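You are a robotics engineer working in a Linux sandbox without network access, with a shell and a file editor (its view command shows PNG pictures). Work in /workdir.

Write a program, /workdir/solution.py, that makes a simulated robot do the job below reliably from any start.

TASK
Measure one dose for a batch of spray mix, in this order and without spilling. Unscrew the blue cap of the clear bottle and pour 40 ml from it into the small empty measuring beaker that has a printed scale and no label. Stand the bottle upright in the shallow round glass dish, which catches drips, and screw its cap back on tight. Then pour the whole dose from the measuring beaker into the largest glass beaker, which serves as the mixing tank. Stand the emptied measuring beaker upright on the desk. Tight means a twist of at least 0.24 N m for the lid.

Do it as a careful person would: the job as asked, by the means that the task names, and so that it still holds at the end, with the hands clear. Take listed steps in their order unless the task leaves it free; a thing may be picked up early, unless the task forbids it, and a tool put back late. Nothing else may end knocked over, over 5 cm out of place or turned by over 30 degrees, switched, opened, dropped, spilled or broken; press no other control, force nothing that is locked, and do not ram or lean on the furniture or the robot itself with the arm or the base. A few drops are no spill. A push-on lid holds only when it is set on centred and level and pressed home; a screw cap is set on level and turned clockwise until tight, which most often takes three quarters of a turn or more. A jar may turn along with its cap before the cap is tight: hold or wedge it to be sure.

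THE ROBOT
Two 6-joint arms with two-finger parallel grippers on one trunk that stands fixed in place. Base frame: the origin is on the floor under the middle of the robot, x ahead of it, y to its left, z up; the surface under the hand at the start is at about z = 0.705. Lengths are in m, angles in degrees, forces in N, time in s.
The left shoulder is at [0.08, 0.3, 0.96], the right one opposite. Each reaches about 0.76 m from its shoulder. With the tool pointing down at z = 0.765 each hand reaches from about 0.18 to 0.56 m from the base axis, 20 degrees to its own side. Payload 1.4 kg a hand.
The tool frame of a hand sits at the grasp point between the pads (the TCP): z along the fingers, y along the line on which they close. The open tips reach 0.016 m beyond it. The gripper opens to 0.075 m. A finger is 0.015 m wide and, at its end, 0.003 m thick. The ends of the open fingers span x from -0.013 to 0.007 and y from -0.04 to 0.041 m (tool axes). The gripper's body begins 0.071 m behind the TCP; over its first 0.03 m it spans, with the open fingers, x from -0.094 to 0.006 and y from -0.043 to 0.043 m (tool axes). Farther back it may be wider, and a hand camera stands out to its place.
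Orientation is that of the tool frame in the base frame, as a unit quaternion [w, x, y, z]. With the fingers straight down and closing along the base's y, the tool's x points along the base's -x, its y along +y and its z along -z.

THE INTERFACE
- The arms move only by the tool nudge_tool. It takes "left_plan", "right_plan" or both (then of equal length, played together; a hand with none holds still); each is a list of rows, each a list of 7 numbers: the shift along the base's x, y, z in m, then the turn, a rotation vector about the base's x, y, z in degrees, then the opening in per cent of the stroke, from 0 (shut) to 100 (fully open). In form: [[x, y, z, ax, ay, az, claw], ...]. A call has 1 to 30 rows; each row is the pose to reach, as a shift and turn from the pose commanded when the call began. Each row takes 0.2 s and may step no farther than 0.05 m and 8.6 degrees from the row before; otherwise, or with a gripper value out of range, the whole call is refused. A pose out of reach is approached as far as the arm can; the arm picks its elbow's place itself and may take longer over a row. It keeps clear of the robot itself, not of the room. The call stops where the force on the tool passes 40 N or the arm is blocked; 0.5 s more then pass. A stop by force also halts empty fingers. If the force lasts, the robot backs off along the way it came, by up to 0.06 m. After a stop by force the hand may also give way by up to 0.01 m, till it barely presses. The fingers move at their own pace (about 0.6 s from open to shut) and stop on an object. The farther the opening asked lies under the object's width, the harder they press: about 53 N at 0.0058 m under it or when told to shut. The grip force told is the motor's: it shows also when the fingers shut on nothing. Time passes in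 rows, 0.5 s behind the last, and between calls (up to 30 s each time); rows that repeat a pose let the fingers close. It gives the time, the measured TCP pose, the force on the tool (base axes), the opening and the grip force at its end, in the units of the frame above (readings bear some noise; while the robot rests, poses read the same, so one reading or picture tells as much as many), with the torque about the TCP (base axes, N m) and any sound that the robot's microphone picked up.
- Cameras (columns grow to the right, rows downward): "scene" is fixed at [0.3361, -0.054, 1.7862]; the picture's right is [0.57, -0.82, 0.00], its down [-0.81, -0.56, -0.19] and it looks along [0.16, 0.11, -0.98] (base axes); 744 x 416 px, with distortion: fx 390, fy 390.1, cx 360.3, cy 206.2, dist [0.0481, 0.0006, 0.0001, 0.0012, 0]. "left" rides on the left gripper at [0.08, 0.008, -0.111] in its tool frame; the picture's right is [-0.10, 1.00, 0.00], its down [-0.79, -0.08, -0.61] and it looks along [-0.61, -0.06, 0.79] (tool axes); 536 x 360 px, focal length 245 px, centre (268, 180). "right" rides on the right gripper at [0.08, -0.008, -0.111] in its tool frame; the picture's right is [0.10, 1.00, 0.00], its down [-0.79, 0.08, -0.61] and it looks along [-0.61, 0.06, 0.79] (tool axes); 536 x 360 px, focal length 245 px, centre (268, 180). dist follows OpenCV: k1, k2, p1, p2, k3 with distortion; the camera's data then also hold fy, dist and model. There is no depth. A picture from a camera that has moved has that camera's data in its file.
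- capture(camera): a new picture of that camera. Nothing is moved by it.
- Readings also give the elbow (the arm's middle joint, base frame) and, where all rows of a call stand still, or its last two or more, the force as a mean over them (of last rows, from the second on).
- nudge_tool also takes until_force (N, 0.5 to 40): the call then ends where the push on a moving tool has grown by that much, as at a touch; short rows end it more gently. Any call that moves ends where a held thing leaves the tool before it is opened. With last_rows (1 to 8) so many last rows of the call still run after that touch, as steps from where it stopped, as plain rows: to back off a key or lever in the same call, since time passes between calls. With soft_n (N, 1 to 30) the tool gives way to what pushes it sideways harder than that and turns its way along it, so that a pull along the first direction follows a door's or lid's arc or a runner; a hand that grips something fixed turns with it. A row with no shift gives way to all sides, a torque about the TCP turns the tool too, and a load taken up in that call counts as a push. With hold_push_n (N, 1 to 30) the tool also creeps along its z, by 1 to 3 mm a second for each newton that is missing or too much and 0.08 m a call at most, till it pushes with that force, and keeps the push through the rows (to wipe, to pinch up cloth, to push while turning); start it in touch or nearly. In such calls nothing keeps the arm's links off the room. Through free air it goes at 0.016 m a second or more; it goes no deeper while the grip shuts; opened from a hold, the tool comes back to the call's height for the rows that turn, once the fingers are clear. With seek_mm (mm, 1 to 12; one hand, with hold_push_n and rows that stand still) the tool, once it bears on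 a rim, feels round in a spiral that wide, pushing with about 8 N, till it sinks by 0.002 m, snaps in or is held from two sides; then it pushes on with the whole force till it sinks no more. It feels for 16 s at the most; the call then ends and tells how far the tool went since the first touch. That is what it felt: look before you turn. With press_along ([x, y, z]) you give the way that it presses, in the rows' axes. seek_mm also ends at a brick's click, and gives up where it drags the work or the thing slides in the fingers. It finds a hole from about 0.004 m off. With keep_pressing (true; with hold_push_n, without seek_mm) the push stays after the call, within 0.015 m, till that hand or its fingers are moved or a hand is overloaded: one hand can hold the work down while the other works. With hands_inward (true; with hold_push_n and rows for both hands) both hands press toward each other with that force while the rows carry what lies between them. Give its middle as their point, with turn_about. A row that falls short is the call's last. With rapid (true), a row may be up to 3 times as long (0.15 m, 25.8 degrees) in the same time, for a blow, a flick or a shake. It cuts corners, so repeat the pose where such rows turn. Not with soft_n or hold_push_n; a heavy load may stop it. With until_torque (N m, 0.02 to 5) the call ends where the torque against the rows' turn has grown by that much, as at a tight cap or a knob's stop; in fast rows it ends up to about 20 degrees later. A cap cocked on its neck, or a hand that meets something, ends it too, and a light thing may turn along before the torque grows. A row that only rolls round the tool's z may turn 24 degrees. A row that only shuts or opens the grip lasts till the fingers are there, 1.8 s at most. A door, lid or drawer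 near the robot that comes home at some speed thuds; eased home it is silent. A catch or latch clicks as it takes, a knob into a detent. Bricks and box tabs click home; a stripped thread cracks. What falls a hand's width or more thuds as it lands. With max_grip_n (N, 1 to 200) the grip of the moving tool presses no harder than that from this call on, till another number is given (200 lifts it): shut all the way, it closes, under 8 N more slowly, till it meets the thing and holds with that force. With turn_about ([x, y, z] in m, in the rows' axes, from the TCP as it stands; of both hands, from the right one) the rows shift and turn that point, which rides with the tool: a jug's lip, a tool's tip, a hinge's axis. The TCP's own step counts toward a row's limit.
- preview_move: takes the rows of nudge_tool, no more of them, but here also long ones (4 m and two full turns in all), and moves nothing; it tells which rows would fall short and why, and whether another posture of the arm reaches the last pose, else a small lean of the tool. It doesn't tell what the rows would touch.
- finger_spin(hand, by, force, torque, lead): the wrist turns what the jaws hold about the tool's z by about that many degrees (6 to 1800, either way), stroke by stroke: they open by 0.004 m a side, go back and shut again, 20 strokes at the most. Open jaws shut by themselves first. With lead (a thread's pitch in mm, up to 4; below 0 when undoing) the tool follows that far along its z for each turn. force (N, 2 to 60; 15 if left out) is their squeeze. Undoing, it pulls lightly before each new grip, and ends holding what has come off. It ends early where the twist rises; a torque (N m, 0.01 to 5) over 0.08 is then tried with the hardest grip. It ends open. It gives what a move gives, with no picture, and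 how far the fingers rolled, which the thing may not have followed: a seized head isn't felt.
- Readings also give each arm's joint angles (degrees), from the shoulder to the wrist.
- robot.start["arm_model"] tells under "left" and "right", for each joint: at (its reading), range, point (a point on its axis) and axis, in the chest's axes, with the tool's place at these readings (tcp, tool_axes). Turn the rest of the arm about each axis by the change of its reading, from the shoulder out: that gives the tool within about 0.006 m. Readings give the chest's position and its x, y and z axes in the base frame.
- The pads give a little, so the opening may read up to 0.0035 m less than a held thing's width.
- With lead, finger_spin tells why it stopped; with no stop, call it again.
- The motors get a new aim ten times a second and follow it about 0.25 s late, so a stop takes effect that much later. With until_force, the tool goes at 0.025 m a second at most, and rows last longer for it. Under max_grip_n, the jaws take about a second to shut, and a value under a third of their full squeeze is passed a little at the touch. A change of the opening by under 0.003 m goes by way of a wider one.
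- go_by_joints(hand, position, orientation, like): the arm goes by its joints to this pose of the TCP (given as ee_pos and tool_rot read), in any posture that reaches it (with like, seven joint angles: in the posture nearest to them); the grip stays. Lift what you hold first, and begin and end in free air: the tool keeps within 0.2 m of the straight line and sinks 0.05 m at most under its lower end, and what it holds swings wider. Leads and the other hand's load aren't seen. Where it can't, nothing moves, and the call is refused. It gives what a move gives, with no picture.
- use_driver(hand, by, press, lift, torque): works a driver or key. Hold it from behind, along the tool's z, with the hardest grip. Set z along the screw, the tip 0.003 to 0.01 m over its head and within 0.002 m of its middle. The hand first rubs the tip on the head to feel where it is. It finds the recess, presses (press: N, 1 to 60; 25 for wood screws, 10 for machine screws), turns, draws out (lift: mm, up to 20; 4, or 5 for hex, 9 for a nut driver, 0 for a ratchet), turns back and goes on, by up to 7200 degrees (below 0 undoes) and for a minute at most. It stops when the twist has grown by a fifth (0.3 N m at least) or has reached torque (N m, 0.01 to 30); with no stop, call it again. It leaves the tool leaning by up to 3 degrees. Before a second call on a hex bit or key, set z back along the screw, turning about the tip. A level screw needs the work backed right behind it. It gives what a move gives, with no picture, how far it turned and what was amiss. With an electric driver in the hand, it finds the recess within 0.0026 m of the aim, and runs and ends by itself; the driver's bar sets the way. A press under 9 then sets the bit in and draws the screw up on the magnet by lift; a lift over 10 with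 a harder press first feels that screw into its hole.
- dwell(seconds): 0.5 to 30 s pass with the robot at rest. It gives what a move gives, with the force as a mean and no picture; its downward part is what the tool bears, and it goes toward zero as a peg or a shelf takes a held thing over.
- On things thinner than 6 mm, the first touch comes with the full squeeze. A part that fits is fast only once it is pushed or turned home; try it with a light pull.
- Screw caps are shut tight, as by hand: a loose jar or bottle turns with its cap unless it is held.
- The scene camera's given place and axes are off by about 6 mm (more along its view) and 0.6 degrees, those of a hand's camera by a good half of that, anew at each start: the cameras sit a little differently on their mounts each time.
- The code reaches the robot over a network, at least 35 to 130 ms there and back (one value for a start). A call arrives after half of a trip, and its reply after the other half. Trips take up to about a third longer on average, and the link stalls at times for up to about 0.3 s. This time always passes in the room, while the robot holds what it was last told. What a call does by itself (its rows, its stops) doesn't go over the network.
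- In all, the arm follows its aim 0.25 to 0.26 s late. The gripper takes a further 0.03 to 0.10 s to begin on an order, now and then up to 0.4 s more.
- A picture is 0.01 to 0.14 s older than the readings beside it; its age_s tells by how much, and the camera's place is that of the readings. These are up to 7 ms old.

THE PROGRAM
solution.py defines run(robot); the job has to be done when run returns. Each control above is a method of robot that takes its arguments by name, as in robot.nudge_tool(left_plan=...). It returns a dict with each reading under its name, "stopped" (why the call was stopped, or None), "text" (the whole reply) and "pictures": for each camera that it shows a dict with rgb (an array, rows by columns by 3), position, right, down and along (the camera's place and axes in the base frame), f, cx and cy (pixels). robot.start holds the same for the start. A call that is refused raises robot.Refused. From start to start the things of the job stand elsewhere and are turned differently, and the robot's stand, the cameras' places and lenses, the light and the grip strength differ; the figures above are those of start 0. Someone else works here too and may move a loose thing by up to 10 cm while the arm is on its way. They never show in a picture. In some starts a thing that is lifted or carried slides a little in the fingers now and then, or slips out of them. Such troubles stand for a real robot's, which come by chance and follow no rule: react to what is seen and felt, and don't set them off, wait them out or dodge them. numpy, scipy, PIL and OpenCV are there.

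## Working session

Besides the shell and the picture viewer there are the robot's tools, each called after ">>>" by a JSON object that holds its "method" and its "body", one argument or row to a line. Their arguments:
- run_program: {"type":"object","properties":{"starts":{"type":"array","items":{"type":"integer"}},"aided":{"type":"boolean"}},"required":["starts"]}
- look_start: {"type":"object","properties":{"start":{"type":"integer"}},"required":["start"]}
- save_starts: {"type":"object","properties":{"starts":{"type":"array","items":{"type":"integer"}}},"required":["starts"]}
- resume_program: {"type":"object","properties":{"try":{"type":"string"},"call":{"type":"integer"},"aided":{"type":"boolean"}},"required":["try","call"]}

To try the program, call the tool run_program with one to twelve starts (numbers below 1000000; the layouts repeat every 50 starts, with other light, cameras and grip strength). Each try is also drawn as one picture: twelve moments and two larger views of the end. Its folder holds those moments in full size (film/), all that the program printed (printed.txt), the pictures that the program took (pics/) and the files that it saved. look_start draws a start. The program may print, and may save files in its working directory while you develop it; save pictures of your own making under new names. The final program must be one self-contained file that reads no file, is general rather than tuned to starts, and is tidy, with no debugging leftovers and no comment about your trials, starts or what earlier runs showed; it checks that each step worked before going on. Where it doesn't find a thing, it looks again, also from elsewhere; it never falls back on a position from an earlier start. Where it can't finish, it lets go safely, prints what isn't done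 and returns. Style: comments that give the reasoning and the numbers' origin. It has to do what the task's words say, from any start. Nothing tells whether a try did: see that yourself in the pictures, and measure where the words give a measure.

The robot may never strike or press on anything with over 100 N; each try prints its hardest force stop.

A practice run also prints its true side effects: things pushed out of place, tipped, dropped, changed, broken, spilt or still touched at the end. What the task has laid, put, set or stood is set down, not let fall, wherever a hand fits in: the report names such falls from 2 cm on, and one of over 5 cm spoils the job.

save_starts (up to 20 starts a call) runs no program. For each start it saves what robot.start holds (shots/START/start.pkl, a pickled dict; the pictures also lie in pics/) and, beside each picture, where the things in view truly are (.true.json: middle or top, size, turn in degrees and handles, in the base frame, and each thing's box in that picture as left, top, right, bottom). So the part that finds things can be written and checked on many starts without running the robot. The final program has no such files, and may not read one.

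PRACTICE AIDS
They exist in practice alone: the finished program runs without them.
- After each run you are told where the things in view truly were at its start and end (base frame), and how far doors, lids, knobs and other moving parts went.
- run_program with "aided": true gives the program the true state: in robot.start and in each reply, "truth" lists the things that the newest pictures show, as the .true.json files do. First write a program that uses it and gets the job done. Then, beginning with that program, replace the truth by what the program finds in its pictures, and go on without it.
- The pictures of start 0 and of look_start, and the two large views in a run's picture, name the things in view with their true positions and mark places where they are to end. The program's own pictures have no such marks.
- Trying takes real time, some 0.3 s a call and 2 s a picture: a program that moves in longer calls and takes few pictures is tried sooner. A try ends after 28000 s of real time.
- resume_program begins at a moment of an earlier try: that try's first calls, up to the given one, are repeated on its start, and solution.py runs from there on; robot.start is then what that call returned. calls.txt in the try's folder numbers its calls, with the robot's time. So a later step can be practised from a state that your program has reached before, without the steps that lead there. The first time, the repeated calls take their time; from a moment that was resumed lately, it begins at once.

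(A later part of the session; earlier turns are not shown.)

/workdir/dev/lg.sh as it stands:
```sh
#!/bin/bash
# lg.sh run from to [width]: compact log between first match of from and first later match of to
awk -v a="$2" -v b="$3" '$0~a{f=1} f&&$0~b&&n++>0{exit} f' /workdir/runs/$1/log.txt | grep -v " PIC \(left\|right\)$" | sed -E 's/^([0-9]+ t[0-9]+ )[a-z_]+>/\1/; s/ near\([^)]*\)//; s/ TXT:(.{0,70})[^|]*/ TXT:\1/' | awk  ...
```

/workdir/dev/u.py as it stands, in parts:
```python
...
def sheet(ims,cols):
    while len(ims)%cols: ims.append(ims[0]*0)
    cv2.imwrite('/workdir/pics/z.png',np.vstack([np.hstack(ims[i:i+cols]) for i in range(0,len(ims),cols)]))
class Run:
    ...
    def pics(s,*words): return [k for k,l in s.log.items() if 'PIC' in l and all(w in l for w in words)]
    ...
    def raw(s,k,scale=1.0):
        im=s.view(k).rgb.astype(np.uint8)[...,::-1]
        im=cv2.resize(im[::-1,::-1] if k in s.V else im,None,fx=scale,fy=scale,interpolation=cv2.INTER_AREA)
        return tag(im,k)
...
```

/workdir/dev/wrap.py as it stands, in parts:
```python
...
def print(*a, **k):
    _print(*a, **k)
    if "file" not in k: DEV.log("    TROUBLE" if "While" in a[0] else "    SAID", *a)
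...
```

>>> {"method": "run_program", "body": {
  "starts": [44,45,46,47,48,49,73,77,79,131,216,271]
}}

```text
start 44: the program ran to its end; ended at 38 s after 27 calls; force stops 0; side effects: none; picture: runs/025_start44/film.png
truly, at the start (base frame, m): working methanol bottle middle [0.671, -0.349, 0.771], turned -46.0 degrees; one hundred millilitre beaker middle [0.615, -0.12, 0.741], turned -45.0 degrees; petri dish middle [0.753, -0.179, 0.712], turned -25.0 degrees; large beaker middle [0.406, -0.01, 0.768], turned 4.0 degrees; preparation desk middle [0.548, 0.301, 0.354], turned -45.0 degrees; solvent beaker middle [0.361, 0.389, 0.741], turned -45.0 degrees; white bench wipe middle [0.513, 0.255, 0.708], its own corners [[0.413, 0.252, 0.708], [0.514, 0.159, 0.71], [0.61, 0.257, 0.708], [0.509, 0.35, 0.71]], 100% lying open; lid middle [0.671, -0.349, 0.833], turned -46.0 degrees; red-capped sample vial middle [0.601, 0.134, 0.725], turned -65.0 degrees; sample vial middle [0.629, 0.163, 0.725], turned -27.0 degrees; sample vial middle [0.643, 0.148, 0.725], turned -40.0 degrees; green-capped standard vial middle [0.629, 0.106, 0.725], turned -56.0 degrees; solvent dispenser middle [0.649, 0.466, 0.835], turned -45.0 degrees; sample vial middle [0.658, 0.134, 0.725], turned -53.0 degrees; dispenser plunger middle [0.672, 0.488, 1.007], slid to -0.0 (shut 0.0, open 0.028); vial rack of the day middle [0.665, 0.099, 0.714], turned -45.0 degrees
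truly, at the end (base frame, m): working methanol bottle middle [0.671, -0.349, 0.771], turned -46.0 degrees; one hundred millilitre beaker middle [0.615, -0.12, 0.741], turned -45.0 degrees; petri dish middle [0.753, -0.179, 0.712], turned -25.0 degrees; large beaker middle [0.406, -0.01, 0.768], turned 4.0 degrees; preparation desk middle [0.548, 0.301, 0.354], turned -45.0 degrees; blank headspace vial middle [0.218, 0.535, 0.747], turned -62.0 degrees; crimp cap middle [0.167, 0.585, 0.786], turned -53.0 degrees; headspace vial middle [0.269, 0.535, 0.747], turned -62.0 degrees; crimped oil vial middle [0.192, 0.56, 0.747], turned -59.0 degrees; solvent beaker middle [0.361, 0.389, 0.741], turned -45.0 degrees; crimp cap middle [0.141, 0.611, 0.786], turned -44.0 degrees; uncrimped soil vial middle [0.167, 0.585, 0.746], turned -53.0 degrees; headspace rack middle [0.205, 0.573, 0.722], turned -45.0 degrees; headspace vial middle [0.192, 0.611, 0.747], turned -23.0 degrees; uncrimped water vial middle [0.141, 0.611, 0.746], turned -44.0 degrees; headspace vial middle [0.167, 0.636, 0.747], turned -60.0 degrees
truly, parts that move: dispenser plunger slides from 0 (shut) to 28 (open) mm: -0 at the start, -0 to -0 on the way, -0 at the end
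While trying to unscrew the cap: the right hand has no room at the bottle
While trying to unscrew the cap: the right hand has no room at the bottle
While trying to unscrew the cap: the right hand has no room at the bottle
While trying to unscrew the cap: the right hand has no room at the bottle
While trying to unscrew the cap: the right hand has no room at the bottle
Not done: unscrew the cap; pour 40 ml into the measuring beaker; stand the bottle in the dish; screw the cap on tight; slide the dish back to its place; pour the dose into the tank; stand the measuring beaker on the desk.

start 45: the program ran to its end; ended at 376 s after 330 calls; force stops 0; side effects: none; picture: runs/025_start45/film.png
truly, at the start (base frame, m): working methanol bottle middle [0.301, -0.203, 0.771], turned 19.0 degrees; one hundred millilitre beaker middle [0.4, 0.03, 0.741], turned -90.0 degrees; petri dish middle [0.436, -0.099, 0.712], turned -110.0 degrees; large beaker middle [0.321, 0.224, 0.768], turned 138.0 degrees; preparation desk middle [0.65, 0.375, 0.354], turned -90.0 degrees; lid middle [0.301, -0.203, 0.833], turned 19.0 degrees; red-capped sample vial middle [0.57, 0.22, 0.725], turned -110.0 degrees; green-capped standard vial middle [0.57, 0.18, 0.725], turned -101.0 degrees; white bench wipe middle [0.594, 0.368, 0.708], its own corners [[0.52, 0.436, 0.708], [0.526, 0.299, 0.71], [0.664, 0.3, 0.708], [0.657, 0.438, 0.71]], 100% lying open; sample vial middle [0.61, 0.22, 0.725], turned -72.0 degrees; sample vial middle [0.61, 0.2, 0.725], turned -85.0 degrees; white-capped blank vial middle [0.57, 0.14, 0.725], turned -74.0 degrees; sample vial middle [0.61, 0.18, 0.725], turned -98.0 degrees; blank data disc middle [0.61, -0.2, 0.706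], turned -107.0 degrees; vial rack of the day middle [0.59, 0.15, 0.714], turned -90.0 degrees; sample vial middle [0.61, 0.14, 0.725], turned -107.0 degrees
truly, at the end (base frame, m): working methanol bottle middle [0.435, -0.096, 0.775], turned 16.0 degrees; one hundred millilitre beaker middle [0.402, 0.029, 0.741], turned -95.0 degrees; petri dish middle [0.428, -0.094, 0.712], turned -108.0 degrees; large beaker middle [0.321, 0.224, 0.768], turned 138.0 degrees; preparation desk middle [0.65, 0.375, 0.354], turned -90.0 degrees; lid middle [0.435, -0.096, 0.837], turned 50.0 degrees; white chromatograph oven door middle [0.307, -0.803, 0.957], turned to 0.0 degrees (shut 0.0, open 100.0)
truly, parts that move: white chromatograph oven door turns from 0 (shut) to 100 (open) degrees: 0 at the start, 0 to 0 on the way, 0 at the end; sniffer switch turns from -7 (shut) to 7 (open) degrees: -7 at the start, -7 to -7 on the way, -7 at the end; timer min key slides from 0 (shut) to 2 (open) mm: -0 at the start, -0 to -0 on the way, -0 at the end; timer start key slides from 0 (shut) to 2 (open) mm: -0 at the start, -0 to -0 on the way, -0 at the end; timer clear key slides from 0 (shut) to 2 (open) mm: -0 at the start, -0 to -0 on the way, -0 at the end
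While trying to pour 40 ml into the measuring beaker: the left hand's camera does not find the bottle's neck over the beaker
The measuring beaker holds 39.7 ml.
The job is done.

start 46: the program ran to its end; ended at 349 s after 295 calls; force stops 0; side effects: none; picture: runs/025_start46/film.png
truly, at the start (base frame, m): working methanol bottle middle [0.472, -0.127, 0.771], turned -77.0 degrees; one hundred millilitre beaker middle [0.5, -0.02, 0.741], turned -90.0 degrees; petri dish middle [0.538, -0.25, 0.712], turned -151.0 degrees; large beaker middle [0.51, 0.228, 0.768], turned -154.0 degrees; preparation desk middle [0.75, 0.325, 0.354], turned -90.0 degrees; lid middle [0.472, -0.127, 0.833], turned -77.0 degrees; red-capped sample vial middle [0.67, 0.17, 0.725], turned -110.0 degrees; white bench wipe middle [0.694, 0.318, 0.708], its own corners [[0.62, 0.386, 0.708], [0.626, 0.249, 0.71], [0.764, 0.25, 0.708], [0.757, 0.388, 0.71]], 100% lying open; green-capped standard vial middle [0.67, 0.13, 0.725], turned -101.0 degrees; blank data disc middle [0.71, -0.25, 0.706], turned -107.0 degrees; sample vial middle [0.71, 0.17, 0.725], turned -72.0 degrees; white-capped blank vial middle [0.67, 0.09, 0.725], turned -74.0 degrees; sample vial middle [0.71, 0.15, 0.725], turned -85.0 degrees; sample vial middle [0.71, 0.13, 0.725], turned -98.0 degrees; solvent beaker middle [0.68, 0.52, 0.741], turned -90.0 degrees; vial rack of the day middle [0.69, 0.1, 0.714], turned -90.0 degrees
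truly, at the end (base frame, m): working methanol bottle middle [0.543, -0.249, 0.775], turned -92.0 degrees; one hundred millilitre beaker middle [0.503, -0.023, 0.741], turned -91.0 degrees; petri dish middle [0.541, -0.243, 0.712], turned -147.0 degrees; large beaker middle [0.51, 0.228, 0.768], turned -154.0 degrees; preparation desk middle [0.75, 0.325, 0.354], turned -90.0 degrees; lid middle [0.543, -0.249, 0.837], turned -63.0 degrees
truly, parts that move: timer min key slides from 0 (shut) to 2 (open) mm: -0 at the start, -0 to -0 on the way, -0 at the end; timer start key slides from 0 (shut) to 2 (open) mm: -0 at the start, -0 to -0 on the way, -0 at the end; timer clear key slides from 0 (shut) to 2 (open) mm: -0 at the start, -0 to -0 on the way, -0 at the end; sniffer switch turns from -7 (shut) to 7 (open) degrees: -7 at the start, -7 to -7 on the way, -7 at the end
The measuring beaker holds 40.5 ml.
The job is done.

start 47: the program ran to its end; ended at 398 s after 350 calls; force stops 0; side effects: none; picture: runs/025_start47/film.png
truly, at the start (base frame, m): working methanol bottle middle [0.385, -0.166, 0.771], turned -145.0 degrees; one hundred millilitre beaker middle [0.45, -0.02, 0.741], turned -90.0 degrees; petri dish middle [0.5, -0.231, 0.712], turned -176.0 degrees; large beaker middle [0.347, 0.088, 0.768], turned 51.0 degrees; preparation desk middle [0.7, 0.325, 0.354], turned -90.0 degrees; lid middle [0.385, -0.166, 0.833], turned -145.0 degrees; white bench wipe middle [0.644, 0.318, 0.708], its own corners [[0.57, 0.386, 0.708], [0.576, 0.249, 0.71], [0.714, 0.25, 0.708], [0.707, 0.388, 0.71]], 100% lying open; red-capped sample vial middle [0.62, 0.17, 0.725], turned -110.0 degrees; blank data disc middle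 [0.66, -0.25, 0.706], turned -107.0 degrees; green-capped standard vial middle [0.62, 0.13, 0.725], turned -101.0 degrees; sample vial middle [0.66, 0.17, 0.725], turned -72.0 degrees; sample vial middle [0.66, 0.15, 0.725], turned -85.0 degrees; white-capped blank vial middle [0.62, 0.09, 0.725], turned -74.0 degrees; sample vial middle [0.66, 0.13, 0.725], turned -98.0 degrees; solvent beaker middle [0.63, 0.52, 0.741], turned -90.0 degrees; vial rack of the day middle [0.64, 0.1, 0.714], turned -90.0 degrees
truly, at the end (base frame, m): working methanol bottle middle [0.5, -0.221, 0.775], turned -149.0 degrees; one hundred millilitre beaker middle [0.453, -0.024, 0.741], turned -94.0 degrees; petri dish middle [0.493, -0.218, 0.712], turned -174.0 degrees; large beaker middle [0.347, 0.088, 0.768], turned 51.0 degrees; preparation desk middle [0.7, 0.325, 0.354], turned -90.0 degrees; lid middle [0.5, -0.221, 0.837], turned -180.0 degrees
truly, parts that move: timer min key slides from 0 (shut) to 2 (open) mm: -0 at the start, -0 to -0 on the way, -0 at the end; timer start key slides from 0 (shut) to 2 (open) mm: -0 at the start, -0 to -0 on the way, -0 at the end; timer clear key slides from 0 (shut) to 2 (open) mm: -0 at the start, -0 to -0 on the way, -0 at the end; sniffer switch turns from -7 (shut) to 7 (open) degrees: -7 at the start, -7 to -7 on the way, -7 at the end
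The measuring beaker holds 40.2 ml.
The job is done.

start 48: the program ran to its end; ended at 382 s after 345 calls; force stops 0; side effects: none; picture: runs/025_start48/film.png
truly, at the start (base frame, m): working methanol bottle middle [0.438, -0.258, 0.771], turned 166.0 degrees; one hundred millilitre beaker middle [0.5, -0.02, 0.741], turned -90.0 degrees; petri dish middle [0.572, -0.277, 0.712], turned 105.0 degrees; large beaker middle [0.516, 0.28, 0.768], turned -148.0 degrees; preparation desk middle [0.75, 0.325, 0.354], turned -90.0 degrees; lid middle [0.438, -0.258, 0.833], turned 166.0 degrees; red-capped sample vial middle [0.67, 0.17, 0.725], turned -110.0 degrees; white bench wipe middle [0.694, 0.318, 0.708], its own corners [[0.62, 0.386, 0.708], [0.626, 0.249, 0.71], [0.764, 0.25, 0.708], [0.757, 0.388, 0.71]], 100% lying open; green-capped standard vial middle [0.67, 0.13, 0.725], turned -101.0 degrees; blank data disc middle [0.71, -0.25, 0.706], turned -107.0 degrees; sample vial middle [0.71, 0.17, 0.725], turned -72.0 degrees; white-capped blank vial middle [0.67, 0.09, 0.725], turned -74.0 degrees; sample vial middle [0.71, 0.15, 0.725], turned -85.0 degrees; solvent beaker middle [0.68, 0.52, 0.741], turned -90.0 degrees; sample vial middle [0.71, 0.13, 0.725], turned -98.0 degrees; vial rack of the day middle [0.69, 0.1, 0.714], turned -90.0 degrees
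truly, at the end (base frame, m): working methanol bottle middle [0.578, -0.27, 0.775], turned 160.0 degrees; one hundred millilitre beaker middle [0.507, -0.024, 0.741], turned -90.0 degrees; petri dish middle [0.572, -0.265, 0.712], turned 108.0 degrees; large beaker middle [0.516, 0.28, 0.768], turned -148.0 degrees; preparation desk middle [0.75, 0.325, 0.354], turned -90.0 degrees; lid middle [0.578, -0.27, 0.837], turned -170.0 degrees
truly, parts that move: sniffer switch turns from -7 (shut) to 7 (open) degrees: -7 at the start, -7 to -7 on the way, -7 at the end; timer clear key slides from 0 (shut) to 2 (open) mm: -0 at the start, -0 to -0 on the way, -0 at the end; timer start key slides from 0 (shut) to 2 (open) mm: -0 at the start, -0 to -0 on the way, -0 at the end; timer min key slides from 0 (shut) to 2 (open) mm: -0 at the start, -0 to -0 on the way, -0 at the end
The measuring beaker holds 42.9 ml.
The job is done.

start 49: the program ran to its end; ended at 398 s after 346 calls; force stops 0; side effects: none; picture: runs/025_start49/film.png
truly, at the start (base frame, m): working methanol bottle middle [0.384, -0.083, 0.771], turned -82.0 degrees; one hundred millilitre beaker middle [0.45, 0.03, 0.741], turned -90.0 degrees; petri dish middle [0.458, -0.289, 0.712], turned -102.0 degrees; large beaker middle [0.502, 0.304, 0.768], turned -35.0 degrees; preparation desk middle [0.7, 0.375, 0.354], turned -90.0 degrees; lid middle [0.384, -0.083, 0.833], turned -82.0 degrees; red-capped sample vial middle [0.62, 0.22, 0.725], turned -110.0 degrees; green-capped standard vial middle [0.62, 0.18, 0.725], turned -101.0 degrees; white bench wipe middle [0.644, 0.368, 0.708], its own corners [[0.57, 0.436, 0.708], [0.576, 0.299, 0.71], [0.714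, 0.3, 0.708], [0.707, 0.438, 0.71]], 100% lying open; white-capped blank vial middle [0.62, 0.14, 0.725], turned -74.0 degrees; sample vial middle [0.66, 0.22, 0.725], turned -72.0 degrees; sample vial middle [0.66, 0.2, 0.725], turned -85.0 degrees; sample vial middle [0.66, 0.18, 0.725], turned -98.0 degrees; vial rack of the day middle [0.64, 0.15, 0.714], turned -90.0 degrees; blank data disc middle [0.66, -0.2, 0.706], turned -107.0 degrees; sample vial middle [0.66, 0.14, 0.725], turned -107.0 degrees
truly, at the end (base frame, m): working methanol bottle middle [0.452, -0.277, 0.775], turned -119.0 degrees; one hundred millilitre beaker middle [0.452, 0.026, 0.741], turned -91.0 degrees; petri dish middle [0.456, -0.271, 0.712], turned -96.0 degrees; large beaker middle [0.502, 0.304, 0.768], turned -36.0 degrees; preparation desk middle [0.7, 0.375, 0.354], turned -90.0 degrees; lid middle [0.452, -0.277, 0.837], turned -83.0 degrees; white chromatograph oven door middle [0.357, -0.803, 0.957], turned to 0.0 degrees (shut 0.0, open 100.0)
truly, parts that move: white chromatograph oven door turns from 0 (shut) to 100 (open) degrees: 0 at the start, 0 to 0 on the way, 0 at the end; sniffer switch turns from -7 (shut) to 7 (open) degrees: -7 at the start, -7 to -7 on the way, -7 at the end; timer start key slides from 0 (shut) to 2 (open) mm: -0 at the start, -0 to -0 on the way, -0 at the end; timer clear key slides from 0 (shut) to 2 (open) mm: -0 at the start, -0 to -0 on the way, -0 at the end; timer min key slides from 0 (shut) to 2 (open) mm: -0 at the start, -0 to -0 on the way, -0 at the end
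The measuring beaker holds 41.6 ml.
The job is done.

start 73: the program ran to its end; ended at 356 s after 293 calls; force stops 0; side effects: none; picture: runs/025_start73/film.png
truly, at the start (base frame, m): working methanol bottle middle [0.533, -0.059, 0.771], turned -12.0 degrees; one hundred millilitre beaker middle [0.5, 0.03, 0.741], turned -90.0 degrees; petri dish middle [0.575, -0.223, 0.712], turned -96.0 degrees; large beaker middle [0.472, 0.271, 0.768], turned 5.0 degrees; preparation desk middle [0.75, 0.375, 0.354], turned -90.0 degrees; lid middle [0.533, -0.059, 0.833], turned -12.0 degrees; red-capped sample vial middle [0.67, 0.22, 0.725], turned -110.0 degrees; green-capped standard vial middle [0.67, 0.18, 0.725], turned -101.0 degrees; white bench wipe middle [0.694, 0.368, 0.708], its own corners [[0.62, 0.436, 0.708], [0.626, 0.299, 0.71], [0.764, 0.3, 0.708], [0.757, 0.438, 0.71]], 100% lying open; white-capped blank vial middle [0.67, 0.14, 0.725], turned -74.0 degrees; sample vial middle [0.71, 0.22, 0.725], turned -72.0 degrees; sample vial middle [0.71, 0.2, 0.725], turned -85.0 degrees; vial rack of the day middle [0.69, 0.15, 0.714], turned -90.0 degrees; sample vial middle [0.71, 0.18, 0.725], turned -98.0 degrees; blank data disc middle [0.71, -0.2, 0.706], turned -107.0 degrees; sample vial middle [0.71, 0.14, 0.725], turned -107.0 degrees
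truly, at the end (base frame, m): working methanol bottle middle [0.578, -0.213, 0.775], turned -29.0 degrees; one hundred millilitre beaker middle [0.504, 0.028, 0.741], turned -91.0 degrees; petri dish middle [0.572, -0.209, 0.712], turned -97.0 degrees; large beaker middle [0.472, 0.271, 0.768], turned 5.0 degrees; preparation desk middle [0.75, 0.375, 0.354], turned -90.0 degrees; lid middle [0.578, -0.213, 0.837], turned 8.0 degrees
truly, parts that move: timer start key slides from 0 (shut) to 2 (open) mm: -0 at the start, -0 to -0 on the way, -0 at the end; timer min key slides from 0 (shut) to 2 (open) mm: -0 at the start, -0 to -0 on the way, -0 at the end; sniffer switch turns from -7 (shut) to 7 (open) degrees: -7 at the start, -7 to -7 on the way, -7 at the end; timer clear key slides from 0 (shut) to 2 (open) mm: -0 at the start, -0 to -0 on the way, -0 at the end
The measuring beaker holds 40.8 ml.
The job is done.

start 77: the program ran to its end; ended at 423 s after 351 calls; force stops 0; side effects: none; picture: runs/025_start77/film.png
truly, at the start (base frame, m): working methanol bottle middle [0.288, -0.222, 0.771], turned 157.0 degrees; one hundred millilitre beaker middle [0.4, -0.02, 0.741], turned -90.0 degrees; petri dish middle [0.512, -0.099, 0.712], turned -83.0 degrees; large beaker middle [0.352, 0.087, 0.768], turned -27.0 degrees; preparation desk middle [0.65, 0.325, 0.354], turned -90.0 degrees; lid middle [0.288, -0.222, 0.833], turned 157.0 degrees; white bench wipe middle [0.594, 0.318, 0.708], its own corners [[0.52, 0.386, 0.708], [0.526, 0.249, 0.71], [0.664, 0.25, 0.708], [0.657, 0.388, 0.71]], 100% lying open; red-capped sample vial middle [0.57, 0.17, 0.725], turned -110.0 degrees; blank data disc middle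 [0.61, -0.25, 0.706], turned -107.0 degrees; green-capped standard vial middle [0.57, 0.13, 0.725], turned -101.0 degrees; sample vial middle [0.61, 0.17, 0.725], turned -72.0 degrees; sample vial middle [0.61, 0.15, 0.725], turned -85.0 degrees; white-capped blank vial middle [0.57, 0.09, 0.725], turned -74.0 degrees; sample vial middle [0.61, 0.13, 0.725], turned -98.0 degrees; solvent beaker middle [0.58, 0.52, 0.741], turned -90.0 degrees; vial rack of the day middle [0.59, 0.1, 0.714], turned -90.0 degrees
truly, at the end (base frame, m): working methanol bottle middle [0.513, -0.096, 0.775], turned -175.0 degrees; one hundred millilitre beaker middle [0.398, -0.02, 0.741], turned -87.0 degrees; petri dish middle [0.506, -0.095, 0.712], turned -80.0 degrees; large beaker middle [0.352, 0.087, 0.768], turned -27.0 degrees; preparation desk middle [0.65, 0.325, 0.354], turned -90.0 degrees
truly, parts that move: timer min key slides from 0 (shut) to 2 (open) mm: -0 at the start, -0 to -0 on the way, -0 at the end
While trying to pour 40 ml into the measuring beaker: the bottle slipped out of the right hand
The measuring beaker holds 39.1 ml.
The job is done.

start 79: the program ran to its end; ended at 353 s after 308 calls; force stops 0; side effects: none; picture: runs/025_start79/film.png
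truly, at the start (base frame, m): working methanol bottle middle [0.341, -0.171, 0.771], turned -36.0 degrees; one hundred millilitre beaker middle [0.45, -0.02, 0.741], turned -90.0 degrees; petri dish middle [0.492, -0.117, 0.712], turned 105.0 degrees; large beaker middle [0.398, 0.215, 0.768], turned 15.0 degrees; preparation desk middle [0.7, 0.325, 0.354], turned -90.0 degrees; lid middle [0.341, -0.171, 0.833], turned -36.0 degrees; red-capped sample vial middle [0.62, 0.17, 0.725], turned -110.0 degrees; white bench wipe middle [0.644, 0.318, 0.708], its own corners [[0.57, 0.386, 0.708], [0.576, 0.249, 0.71], [0.714, 0.25, 0.708], [0.707, 0.388, 0.71]], 100% lying open; blank data disc middle [0.66, -0.25, 0.706], turned -107.0 degrees; green-capped standard vial middle [0.62, 0.13, 0.725], turned -101.0 degrees; sample vial middle [0.66, 0.17, 0.725], turned -72.0 degrees; sample vial middle [0.66, 0.15, 0.725], turned -85.0 degrees; white-capped blank vial middle [0.62, 0.09, 0.725], turned -74.0 degrees; sample vial middle [0.66, 0.13, 0.725], turned -98.0 degrees; solvent beaker middle [0.63, 0.52, 0.741], turned -90.0 degrees; vial rack of the day middle [0.64, 0.1, 0.714], turned -90.0 degrees
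truly, at the end (base frame, m): working methanol bottle middle [0.497, -0.112, 0.775], turned -40.0 degrees; one hundred millilitre beaker middle [0.456, -0.021, 0.741], turned -89.0 degrees; petri dish middle [0.49, -0.111, 0.712], turned 111.0 degrees; large beaker middle [0.398, 0.215, 0.768], turned 15.0 degrees; preparation desk middle [0.7, 0.325, 0.354], turned -90.0 degrees; lid middle [0.497, -0.112, 0.837], turned -16.0 degrees
truly, parts that move: timer min key slides from 0 (shut) to 2 (open) mm: -0 at the start, -0 to -0 on the way, -0 at the end; timer start key slides from 0 (shut) to 2 (open) mm: -0 at the start, -0 to -0 on the way, -0 at the end; label print key slides from 0 (shut) to 2 (open) mm: -0 at the start, -0 to -0 on the way, -0 at the end; label printer switch turns from -7 (shut) to 7 (open) degrees: -7 at the start, -7 to -7 on the way, -7 at the end; syringe plunger slides from 0 (shut) to 40 (open) mm: -0 at the start, -0 to -0 on the way, -0 at the end; timer clear key slides from 0 (shut) to 2 (open) mm: -0 at the start, -0 to -0 on the way, -0 at the end; sniffer switch turns from -7 (shut) to 7 (open) degrees: -7 at the start, -7 to -7 on the way, -7 at the end
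The measuring beaker holds 40.9 ml.
The job is done.

start 131: the program ran to its end; ended at 374 s after 317 calls; force stops 0; side effects: none; picture: runs/025_start131/film.png
truly, at the start (base frame, m): working methanol bottle middle [0.366, -0.33, 0.771], turned -11.0 degrees; one hundred millilitre beaker middle [0.45, -0.02, 0.741], turned -90.0 degrees; petri dish middle [0.536, -0.224, 0.712], turned -90.0 degrees; large beaker middle [0.441, 0.075, 0.768], turned 94.0 degrees; preparation desk middle [0.7, 0.325, 0.354], turned -90.0 degrees; lid middle [0.366, -0.33, 0.833], turned -11.0 degrees; red-capped sample vial middle [0.62, 0.17, 0.725], turned -110.0 degrees; white bench wipe middle [0.644, 0.318, 0.708], its own corners [[0.57, 0.386, 0.708], [0.576, 0.249, 0.71], [0.714, 0.25, 0.708], [0.707, 0.388, 0.71]], 100% lying open; blank data disc middle [0.66, -0.25, 0.706], turned -107.0 degrees; green-capped standard vial middle [0.62, 0.13, 0.725], turned -101.0 degrees; sample vial middle [0.66, 0.17, 0.725], turned -72.0 degrees; sample vial middle [0.66, 0.15, 0.725], turned -85.0 degrees; white-capped blank vial middle [0.62, 0.09, 0.725], turned -74.0 degrees; sample vial middle [0.66, 0.13, 0.725], turned -98.0 degrees; solvent beaker middle [0.63, 0.52, 0.741], turned -90.0 degrees; vial rack of the day middle [0.64, 0.1, 0.714], turned -90.0 degrees
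truly, at the end (base frame, m): working methanol bottle middle [0.539, -0.212, 0.775], turned 4.0 degrees; one hundred millilitre beaker middle [0.45, -0.01, 0.741], turned -92.0 degrees; petri dish middle [0.532, -0.21, 0.712], turned -84.0 degrees; large beaker middle [0.441, 0.075, 0.768], turned 94.0 degrees; preparation desk middle [0.7, 0.325, 0.354], turned -90.0 degrees; lid middle [0.539, -0.212, 0.837], turned 50.0 degrees
truly, parts that move: sniffer switch turns from -7 (shut) to 7 (open) degrees: -7 at the start, -7 to -7 on the way, -7 at the end; timer clear key slides from 0 (shut) to 2 (open) mm: -0 at the start, -0 to -0 on the way, -0 at the end; timer start key slides from 0 (shut) to 2 (open) mm: -0 at the start, -0 to -0 on the way, -0 at the end; timer min key slides from 0 (shut) to 2 (open) mm: -0 at the start, -0 to -0 on the way, -0 at the end
The measuring beaker holds 40.1 ml.
The job is done.

start 216: the program ran to its end; ended at 353 s after 293 calls; force stops 0; side effects: none; picture: runs/025_start216/film.png
truly, at the start (base frame, m): working methanol bottle middle [0.409, -0.057, 0.771], turned 111.0 degrees; one hundred millilitre beaker middle [0.5, 0.03, 0.741], turned -90.0 degrees; petri dish middle [0.526, -0.236, 0.712], turned 106.0 degrees; large beaker middle [0.561, 0.191, 0.768], turned 9.0 degrees; preparation desk middle [0.75, 0.375, 0.354], turned -90.0 degrees; lid middle [0.409, -0.057, 0.833], turned 111.0 degrees; red-capped sample vial middle [0.67, 0.22, 0.725], turned -110.0 degrees; green-capped standard vial middle [0.67, 0.18, 0.725], turned -101.0 degrees; white bench wipe middle [0.694, 0.368, 0.708], its own corners [[0.62, 0.436, 0.708], [0.626, 0.299, 0.71], [0.764, 0.3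, 0.708], [0.757, 0.438, 0.71]], 100% lying open; white-capped blank vial middle [0.67, 0.14, 0.725], turned -74.0 degrees; sample vial middle [0.71, 0.22, 0.725], turned -72.0 degrees; sample vial middle [0.71, 0.2, 0.725], turned -85.0 degrees; vial rack of the day middle [0.69, 0.15, 0.714], turned -90.0 degrees; sample vial middle [0.71, 0.18, 0.725], turned -98.0 degrees; blank data disc middle [0.71, -0.2, 0.706], turned -107.0 degrees; sample vial middle [0.71, 0.14, 0.725], turned -107.0 degrees
truly, at the end (base frame, m): working methanol bottle middle [0.528, -0.229, 0.775], turned 86.0 degrees; one hundred millilitre beaker middle [0.505, 0.029, 0.741], turned -90.0 degrees; petri dish middle [0.527, -0.222, 0.712], turned 113.0 degrees; large beaker middle [0.561, 0.191, 0.768], turned 8.0 degrees; preparation desk middle [0.75, 0.375, 0.354], turned -90.0 degrees; lid middle [0.528, -0.229, 0.837], turned 115.0 degrees
truly, parts that move: label print key slides from 0 (shut) to 2 (open) mm: -0 at the start, -0 to -0 on the way, -0 at the end; label printer switch turns from -7 (shut) to 7 (open) degrees: -7 at the start, -7 to -7 on the way, -7 at the end; timer min key slides from 0 (shut) to 2 (open) mm: -0 at the start, -0 to -0 on the way, -0 at the end; timer start key slides from 0 (shut) to 2 (open) mm: -0 at the start, -0 to -0 on the way, -0 at the end; syringe plunger slides from 0 (shut) to 40 (open) mm: -0 at the start, -0 to -0 on the way, -0 at the end; timer clear key slides from 0 (shut) to 2 (open) mm: -0 at the start, -0 to -0 on the way, -0 at the end; sniffer switch turns from -7 (shut) to 7 (open) degrees: -7 at the start, -7 to -7 on the way, -7 at the end
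The measuring beaker holds 40.3 ml.
The job is done.

start 271: the program ran to its end; ended at 354 s after 302 calls; force stops 0; side effects: none; picture: runs/025_start271/film.png
truly, at the start (base frame, m): working methanol bottle middle [0.363, -0.208, 0.771], turned -166.0 degrees; one hundred millilitre beaker middle [0.45, -0.02, 0.741], turned -90.0 degrees; petri dish middle [0.507, -0.175, 0.712], turned 94.0 degrees; large beaker middle [0.392, 0.152, 0.768], turned 134.0 degrees; preparation desk middle [0.7, 0.325, 0.354], turned -90.0 degrees; lid middle [0.363, -0.208, 0.833], turned -166.0 degrees; red-capped sample vial middle [0.62, 0.17, 0.725], turned -110.0 degrees; white bench wipe middle [0.644, 0.318, 0.708], its own corners [[0.57, 0.386, 0.708], [0.576, 0.249, 0.71], [0.714, 0.25, 0.708], [0.707, 0.388, 0.71]], 100% lying open; green-capped standard vial middle [0.62, 0.13, 0.725], turned -101.0 degrees; blank data disc middle [0.66, -0.25, 0.706], turned -107.0 degrees; sample vial middle [0.66, 0.17, 0.725], turned -72.0 degrees; sample vial middle [0.66, 0.15, 0.725], turned -85.0 degrees; white-capped blank vial middle [0.62, 0.09, 0.725], turned -74.0 degrees; sample vial middle [0.66, 0.13, 0.725], turned -98.0 degrees; solvent beaker middle [0.63, 0.52, 0.741], turned -90.0 degrees; vial rack of the day middle [0.64, 0.1, 0.714], turned -90.0 degrees
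truly, at the end (base frame, m): working methanol bottle middle [0.508, -0.165, 0.775], turned -171.0 degrees; one hundred millilitre beaker middle [0.455, -0.025, 0.741], turned -91.0 degrees; petri dish middle [0.501, -0.166, 0.712], turned 96.0 degrees; large beaker middle [0.392, 0.152, 0.768], turned 134.0 degrees; preparation desk middle [0.7, 0.325, 0.354], turned -90.0 degrees; lid middle [0.508, -0.165, 0.837], turned -137.0 degrees
truly, parts that move: sniffer switch turns from -7 (shut) to 7 (open) degrees: -7 at the start, -7 to -7 on the way, -7 at the end; timer start key slides from 0 (shut) to 2 (open) mm: -0 at the start, -0 to -0 on the way, -0 at the end; timer clear key slides from 0 (shut) to 2 (open) mm: -0 at the start, -0 to -0 on the way, -0 at the end; timer min key slides from 0 (shut) to 2 (open) mm: -0 at the start, -0 to -0 on the way, -0 at the end; label print key slides from 0 (shut) to 2 (open) mm: -0 at the start, -0 to -0 on the way, -0 at the end; label printer switch turns from -7 (shut) to 7 (open) degrees: -7 at the start, -7 to -7 on the way, -7 at the end
The measuring beaker holds 39.9 ml.
The job is done.
```

View /workdir/runs/025_start44/film.png

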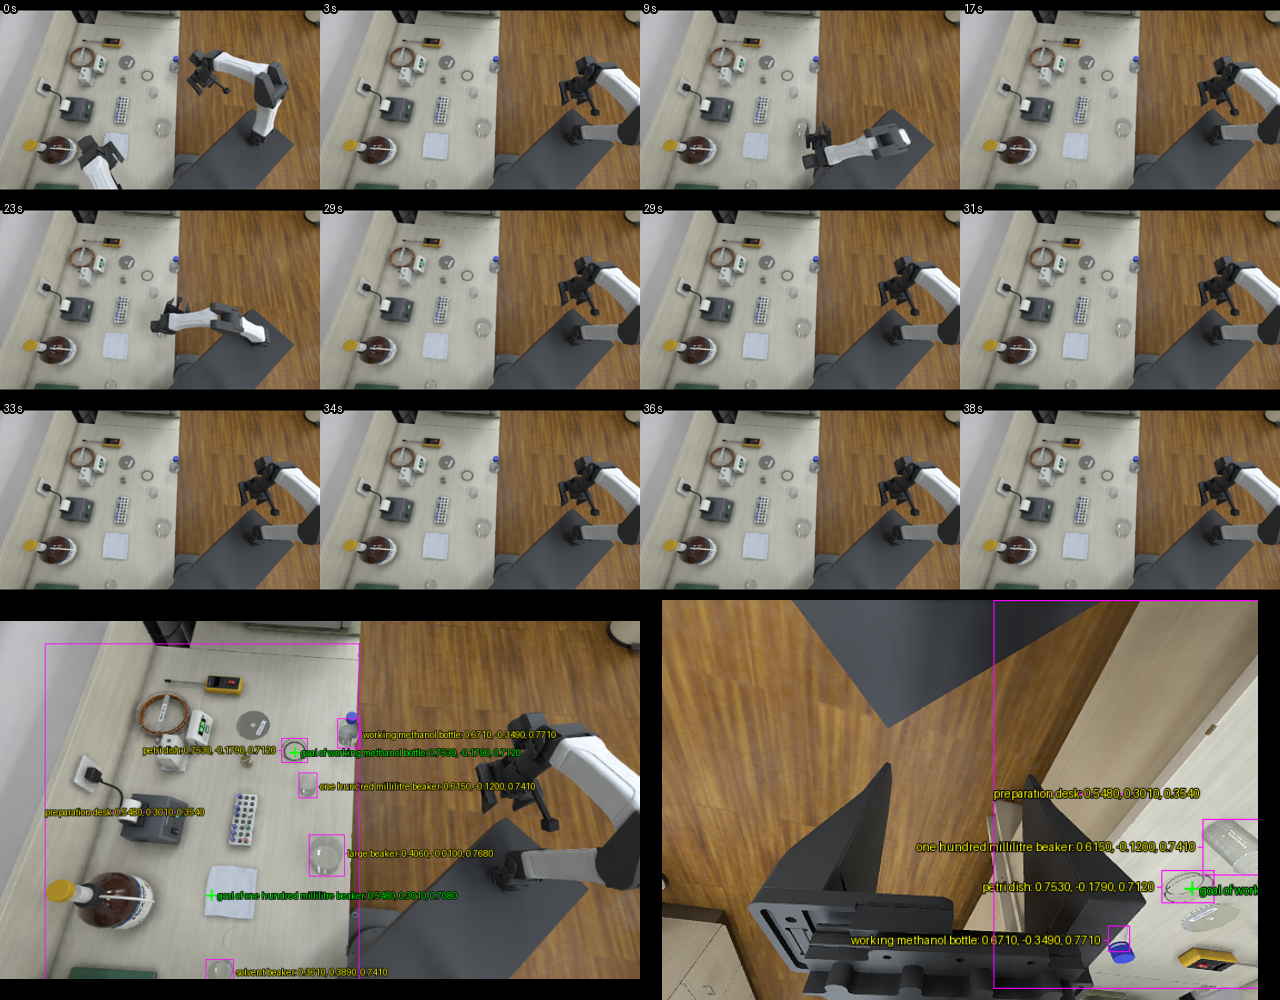

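```bash
cd /workdir
cut -c1-250 runs/025_start44/log.txt | head -30
```

```text
1 t3 survey L10 d(-207,99,44) r(-0,-0,35) c100 ->(193,401,930) F(3,1,1) M(2,-3,7) o75.1 R10 d(-208,-99,46) r(0,0,-35) c100 ->(191,-402,931) F(2,-3,1) M(-1,-5,7) o74.8 
2 t3 survey PIC left
3 t3 survey PIC right
4 t3 survey>scene PIC scene
5 t9 survey>search_by_hand>travel R25 d(165,358,-48) r(68,-44,-156) c100 ->(355,-44,883) F(-1,-6,2) M(7,7,-3) o74.8 
6 t10 survey>search_by_hand>wait R3 d(0,0,0) r(0,0,0) c100 ->(355,-43,883) F(-0,-4,1) M(4,6,-2) o74.8 
7 t10 survey>search_by_hand PIC right
    find dish near(535,-150,705) r0.03 -> 0.11 (632.2,-102.7,706.5) axis(-5,-3)
    find dish near(535,-150,705) r0.13 -> 0.14 (433.9,-24.5,675.7) axis(4,-12)
8 t17 survey>search_by_hand>travel R25 d(-165,-357,47) r(-68,44,157) c100 ->(192,-400,928) F(2,0,-0) M(-2,-3,1) o74.8 
9 t22 survey>search_by_hand>travel R21 d(242,252,-46) r(-49,54,138) c100 ->(431,-149,883) F(-0,-2,1) M(3,5,-9) o74.8 
10 t23 survey>search_by_hand>wait R3 d(0,0,0) r(0,0,0) c100 ->(431,-149,883) F(-3,-3,1) M(2,10,-2) o74.8 
11 t23 survey>search_by_hand PIC right
    find dish near(535,-330,705) r0.03 -> 0.26 (676.0,-343.2,715.2) axis(-9,3)
    find dish near(535,-330,705) r0.13 -> 0.26 (669.7,-338.6,722.4) axis(-6,5)
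12 t29 survey>search_by_hand>travel R21 d(-241,-251,47) r(49,-54,-138) c100 ->(192,-399,931) F(4,-2,2) M(-2,4,8) o74.8 
    survey {'bottle': '(674,-350)', 'dish': '(676,-343)', 'tank': '(412,-17)', 'beaker': '(615,-122)'} front 0.335 back 0.765 cams (80.6,8.9,-113.2) (83.2,-7.6,-112.8)
13 t29 uncap>take_bottle>approach>look_again>glance>scene PIC scene
    TROUBLE While trying to unscrew the cap: the right hand has no room at the bottle
14 t30 draw_back>open L1 d(0,0,0) r(0,0,0) c100 ->(192,401,929) F(2,2,1) M(7,-2,2) o75.1 
15 t31 draw_back>open R1 d(0,0,0) r(0,0,0) c100 ->(192,-399,931) F(4,-2,1) M(-2,2,6) o74.8 
16 t31 uncap>take_bottle>approach>look_again>glance>scene PIC scene
    TROUBLE While trying to unscrew the cap: the right hand has no room at the bottle
17 t32 draw_back>open L1 d(0,0,0) r(0,0,0) c100 ->(192,401,929) F(2,0,0) M(5,-4,3) o75.1 
18 t32 draw_back>open R1 d(0,0,0) r(0,0,0) c100 ->(192,-399,931) F(3,-1,1) M(-2,7,4) o74.8 
19 t32 uncap>take_bottle>approach>look_again>glance>scene PIC scene
    TROUBLE While trying to unscrew the cap: the right hand has no room at the bottle
20 t34 draw_back>open L1 d(0,0,0) r(0,0,0) c100 ->(192,401,929) F(1,0,-0) M(3,-4,2) o75.1 
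21 t34 draw_back>open R1 d(0,0,0) r(0,0,0) c100 ->(192,-399,931) F(3,-1,0) M(-3,4,3) o74.8 
22 t34 uncap>take_bottle>approach>look_again>glance>scene PIC scene
```

```bash
cd /workdir; for r in 025_start48 025_start49; do echo $r; grep -E "^    (tip_to|volume|__init__)" runs/$r/log.txt | awk '{printf "%s %s %s| ", substr($1,1,3),$2,$4} END{print ""}'; done; cat dev/f3.py | head -30; dev/lg.sh 025_start45 "pour_dose" "TROUBLE" 260 | tail -14
```

```text
025_start48
__i q1.00 | tip 35.0 33.17| tip 58.0 57.70| __i q0.99 | tip 66.0 65.76| __i q0.99 | tip 70.0 69.59| __i q0.97 | vol None | tip 78.0 77.44| tip 71.0 71.46| __i q0.91 | vol None | tip 80.0 79.28| tip 73.0 73.26| __i q0.95 | vol None | tip 82.0 81.55| tip 75.0 75.35| __i q0.95 | vol None | tip 84.0 83.61| tip 77.0 77.58| __i q0.99 | vol None | tip 86.0 85.25| tip 79.0 79.51| __i q0.99 | vol None | tip 88.0 87.42| tip 81.0 81.41| __i q0.99 | vol 10.9 | tip 89.8 89.22| tip 82.8 83.48| __i q0.99 | vol 22.1 | tip 91.5 90.81| tip 84.5 84.92| __i q0.98 | vol 35.6 | tip 91.4 90.63| tip 84.4 84.73| __i q0.99 | vol 36.1 | tip 92.2 91.61| tip 85.2 85.54| __i q1.00 | vol 42.9 | tip 0.0 2.41| __i q0.53 | vol None | 
025_start49
__i q1.00 | tip 35.0 31.77| tip 58.0 57.26| __i q0.90 | tip 66.0 66.11| __i q0.91 | tip 70.0 70.14| __i q0.91 | vol None | tip 78.0 78.14| tip 71.0 71.88| __i q0.80 | vol None | tip 80.0 80.25| tip 73.0 73.62| __i q0.85 | vol None | tip 82.0 81.80| tip 75.0 75.50| __i q0.83 | vol None | tip 84.0 82.95| tip 77.0 76.89| __i q0.83 | vol None | tip 86.0 85.04| tip 79.0 79.10| __i q0.92 | vol None | tip 88.0 87.08| tip 81.0 81.31| __i q0.92 | vol None | tip 90.0 89.30| tip 83.0 82.95| __i q0.92 | vol 13.8 | tip 91.8 91.24| tip 84.8 84.87| __i q0.94 | vol 25.7 | tip 93.0 92.51| tip 86.0 86.54| __i q0.94 |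 vol 36.3 | tip 92.9 92.53| tip 85.9 86.44| __i q0.93 | vol 41.6 | tip 0.0 3.60| __i q0.60 | vol None | 
import re,glob,numpy as np
for f in sorted(glob.glob('/workdir/runs/0[12][0-9]_*/log.txt')):
    n=f.split('/')[3]
    if int(n[:3])<15: continue
    T=[];rows=[]
    for l in open(f):
        m=re.match(r'\s+tip_to ([\d.]+) read ([\d.]+)',l)
        if m: T.append((float(m[1]),float(m[2])))
        m=re.match(r'\s+volume ([\d.]+) ',l)
        if m and len(T)>1: rows.append((T[-2],float(m[1])))
        if 'holds' in l: break
    s=''
    for (a,va),(b,vb) in zip(rows,rows[1:]):
        if va>27: s+=' [%.1f w%.1f got%.1f c%+.1f r%+.2f]'%(va,min(14,.7*(40-va)+.3),vb-va,b[0]-a[0],b[1]-a[1])
    if rows: print(n[:3],n[9:],'%.1f'%rows[-1][1],s)
317 t358 empty_beaker L17 d(-5,-9,14) r(107,-54,0) c0 ->(309,197,901) F(-1,3,0) M(-7,5,-3) o53.3 
318 t362 carry>travel L13 d(87,-172,-115) r(0,-5,-73) c0 ->(395,27,787) F(-2,0,3) M(6,9,8) o53.3 
319 t363 put_down>lower_to_touch>settle L2 d(0,0,-21) r(0,0,0) c0 ->(394,28,764) F(-2,0,3) M(7,9,7) o53.3 
320 t363 put_down>lower_to_touch L1 d(1,-1,-6) r(-0,-0,-0) c0 ->(396,27,758) F(-3,1,3) M(4,7,6) o53.3 
321 t364 put_down>lower_to_touch L1 d(-1,0,-6) r(-0,-0,-0) c0 ->(397,24,757) F(1,-0,3) M(4,12,-8) o53.3 
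322 t365 put_down>lower_to_touch L1 d(-2,3,-6) r(1,1,0) c0 ->(398,24,757) F(-1,0,6) M(10,13,1) o53.3 
323 t366 put_down>lower_to_touch>shift L1 d(0,0,6) r(0,0,0) c0 ->(399,25,757) F(2,-2,-2) M(-3,1,5) o53.3 
324 t367 let_go>relax L1 d(2,-2,6) r(-1,-1,-0) c0 ->(397,24,758) F(-0,-2,-4) M(-10,-4,-5) o53.3 
325 t368 let_go>open L1 d(0,0,0) r(0,0,0) c100 ->(398,24,758) F(2,-2,-3) M(-6,-2,2) o75.0 
326 t369 let_go>withdraw>settle L4 d(0,0,25) r(0,0,0) c100 ->(399,22,784) F(2,-1,-6) M(-11,-7,-2) o75.0 
327 t370 let_go>withdraw>settle L2 d(-19,12,49) r(-0,0,0) c100 ->(382,37,835) F(3,-2,-4) M(-7,-13,0) o75.0 
328 t371 settle L4 d(-36,17,-18) r(1,1,-0) c100 ->(344,55,814) F(4,-2,-2) M(0,7,-6) o75.0  {find beaker r0.03 -> 0.50 (396.8,25.2,709.9) axis(-0,-1)}
330 t376 travel L15 d(-154,345,116) r(-3,56,60) c100 ->(190,397,931) F(0,0,-2) M(3,0,2) o75.0  {__init__ q0.55} {volume None } {SAID The job is done.}
```

```bash
cd /workdir; python dev/f3.py | tail -62 | cut -c1-150 | awk '{print}' | awk 'length>14' | sort -k3 -n | (head -6; echo ...; tail -16); grep -n -B14 TROUBLE runs/025_start45/log.txt | cut -c1-190 | head -30
```

```text
015 14 19.7  [32.2 w5.8 got5.7 c+0.4 r+0.38] [37.9 w1.8 got1.0 c-0.1 r-0.07] [38.9 w1.1 got0.5 c+0.1 r+0.32] [39.4 w0.7 got-19.7 c-7.0 r-5.96]
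023 22 38.6  [33.0 w5.2 got5.6 c+0.3 r+0.28]
023 28 38.8  [30.5 w6.9 got8.3 c+0.7 r+0.95]
023 24 38.9  [35.7 w3.3 got3.2 c-0.2 r-0.11]
023 23 39.0  [29.7 w7.5 got9.3 c+0.7 r+0.42]
018 118 39.1  [33.2 w5.1 got4.6 c+0.2 r+0.38] [37.8 w1.8 got1.3 c+0.0 r-0.01]
...
151-114 t110 pour_dose>meter>aim>tip_to R2 d(-1,4,-8) r(-6,-5,-0) c0 ->(453,-21,801) F(3,2,-4) M(2,17,3) o63.3 
152-    tip_to 66.0 read 65.71
153-115 t110 pour_dose>meter>aim>watch PIC left
154-    __init__ q0.61
155-    fit_ring near(422.7,7.6,833.0) -> None
156-    watch rim(401.7,34.5,775.5)
157-116 t111 pour_dose>meter>aim>tip_to R2 d(-1,1,-6) r(-3,-3,0) c0 ->(453,-19,799) F(0,0,-1) M(5,11,0) o63.3 
158-    tip_to 70.0 read 69.66
159-117 t111 pour_dose>meter>aim>watch PIC left
160-    __init__ q0.60
161-    fit_ring near(420.7,10.0,827.9) -> None
162-    watch rim(401.7,34.5,775.5)
163-118 t114 pour_dose>tip_to R13 d(4,-5,13) r(54,44,0) c0 ->(462,-19,812) F(-4,-0,0) M(-5,-4,-4) o63.3 
164-    tip_to 0.0 read 2.18
165:    TROUBLE While trying to pour 40 ml into the measuring beaker: the left hand's camera does not find the bottle's neck over the beaker
```

```bash
cd /workdir; python dev/f3.py | grep -E "^02[3-5]" | cut -c1-150; cd dev; python - <<'E'
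from u import *
r=Run('025_start45');ks=[k for k in r.pics('aim')][:6];print(ks)
sheet([r.raw(k,0.8) for k in (ks[2],ks[5])],2)
E
```

```text
023 20 40.9  [29.4 w7.7 got6.9 c+0.8 r+0.76] [36.3 w2.9 got4.6 c+0.0 r+0.12]
023 21 39.1  [27.3 w9.2 got11.8 c+1.0 r+0.89]
023 22 38.6  [33.0 w5.2 got5.6 c+0.3 r+0.28]
023 23 39.0  [29.7 w7.5 got9.3 c+0.7 r+0.42]
023 24 38.9  [35.7 w3.3 got3.2 c-0.2 r-0.11]
023 25 41.1  [34.7 w4.0 got3.0 c+0.0 r+0.03] [37.7 w1.9 got3.4 c+0.2 r+0.58]
023 26 40.0  [27.1 w9.3 got10.0 c+1.2 r+1.16] [37.1 w2.3 got2.9 c-0.2 r+0.00]
023 27 39.2  [36.2 w3.0 got3.0 c-0.2 r-0.02]
023 28 38.8  [30.5 w6.9 got8.3 c+0.7 r+0.95]
023 29 39.3  [29.9 w7.4 got6.5 c+0.7 r+0.90] [36.4 w2.8 got2.9 c+0.1 r-0.08]
023 30 39.3  [33.7 w4.7 got4.1 c+0.3 r-0.22] [37.8 w1.8 got1.5 c+0.0 r+0.11]
023 31 39.7  [33.3 w5.0 got6.4 c+0.3 r+0.49]
024 52 40.8  [34.5 w4.1 got2.0 c+0.1 r+0.27] [36.5 w2.7 got4.3 c+0.4 r+0.47]
024 81 39.4  [28.5 w8.3 got9.9 c+0.9 r+0.81] [38.4 w1.4 got1.0 c-0.4 r+0.14]
025 131 40.1  [34.9 w3.9 got5.2 c+0.1 r+0.16]
025 216 40.3  [28.3 w8.5 got7.5 c+0.9 r+0.79] [35.8 w3.2 got4.5 c+0.1 r+0.29]
025 271 39.9  [28.2 w8.6 got8.0 c+1.0 r+1.05] [36.2 w3.0 got3.7 c+0.1 r+0.52]
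025 45 39.7  [30.5 w6.9 got6.0 c+0.6 r+0.81] [36.5 w2.7 got3.2 c+0.1 r-0.01]
025 46 40.5  [27.3 w9.2 got9.5 c+1.1 r+1.25] [36.8 w2.5 got3.7 c-0.2 r+0.10]
025 47 40.2  [31.1 w6.5 got5.4 c+0.7 r+0.78] [36.5 w2.7 got1.5 c+0.2 r-0.06] [38.0 w1.7 got2.2 c+0.2 r+0.16]
025 48 42.9  [35.6 w3.4 got0.5 c-0.1 r-0.18] [36.1 w3.0 got6.8 c+0.8 r+0.98]
025 49 41.6  [36.3 w2.9 got5.3 c-0.1 r+0.02]
025 73 40.8  [34.6 w4.1 got2.2 c+0.1 r+0.05] [36.8 w2.5 got4.0 c+0.3 r+0.56]
025 77 39.1  [34.2 w4.4 got3.9 c+0.1 r+0.26] [38.1 w1.6 got1.0 c+0.0 r+0.00]
025 79 40.9  [37.8 w1.8 got-0.6 c-0.4 r-0.13] [37.2 w2.3 got3.7 c+0.7 r+0.73]
[113, 115, 117, 133, 135, 137]
```

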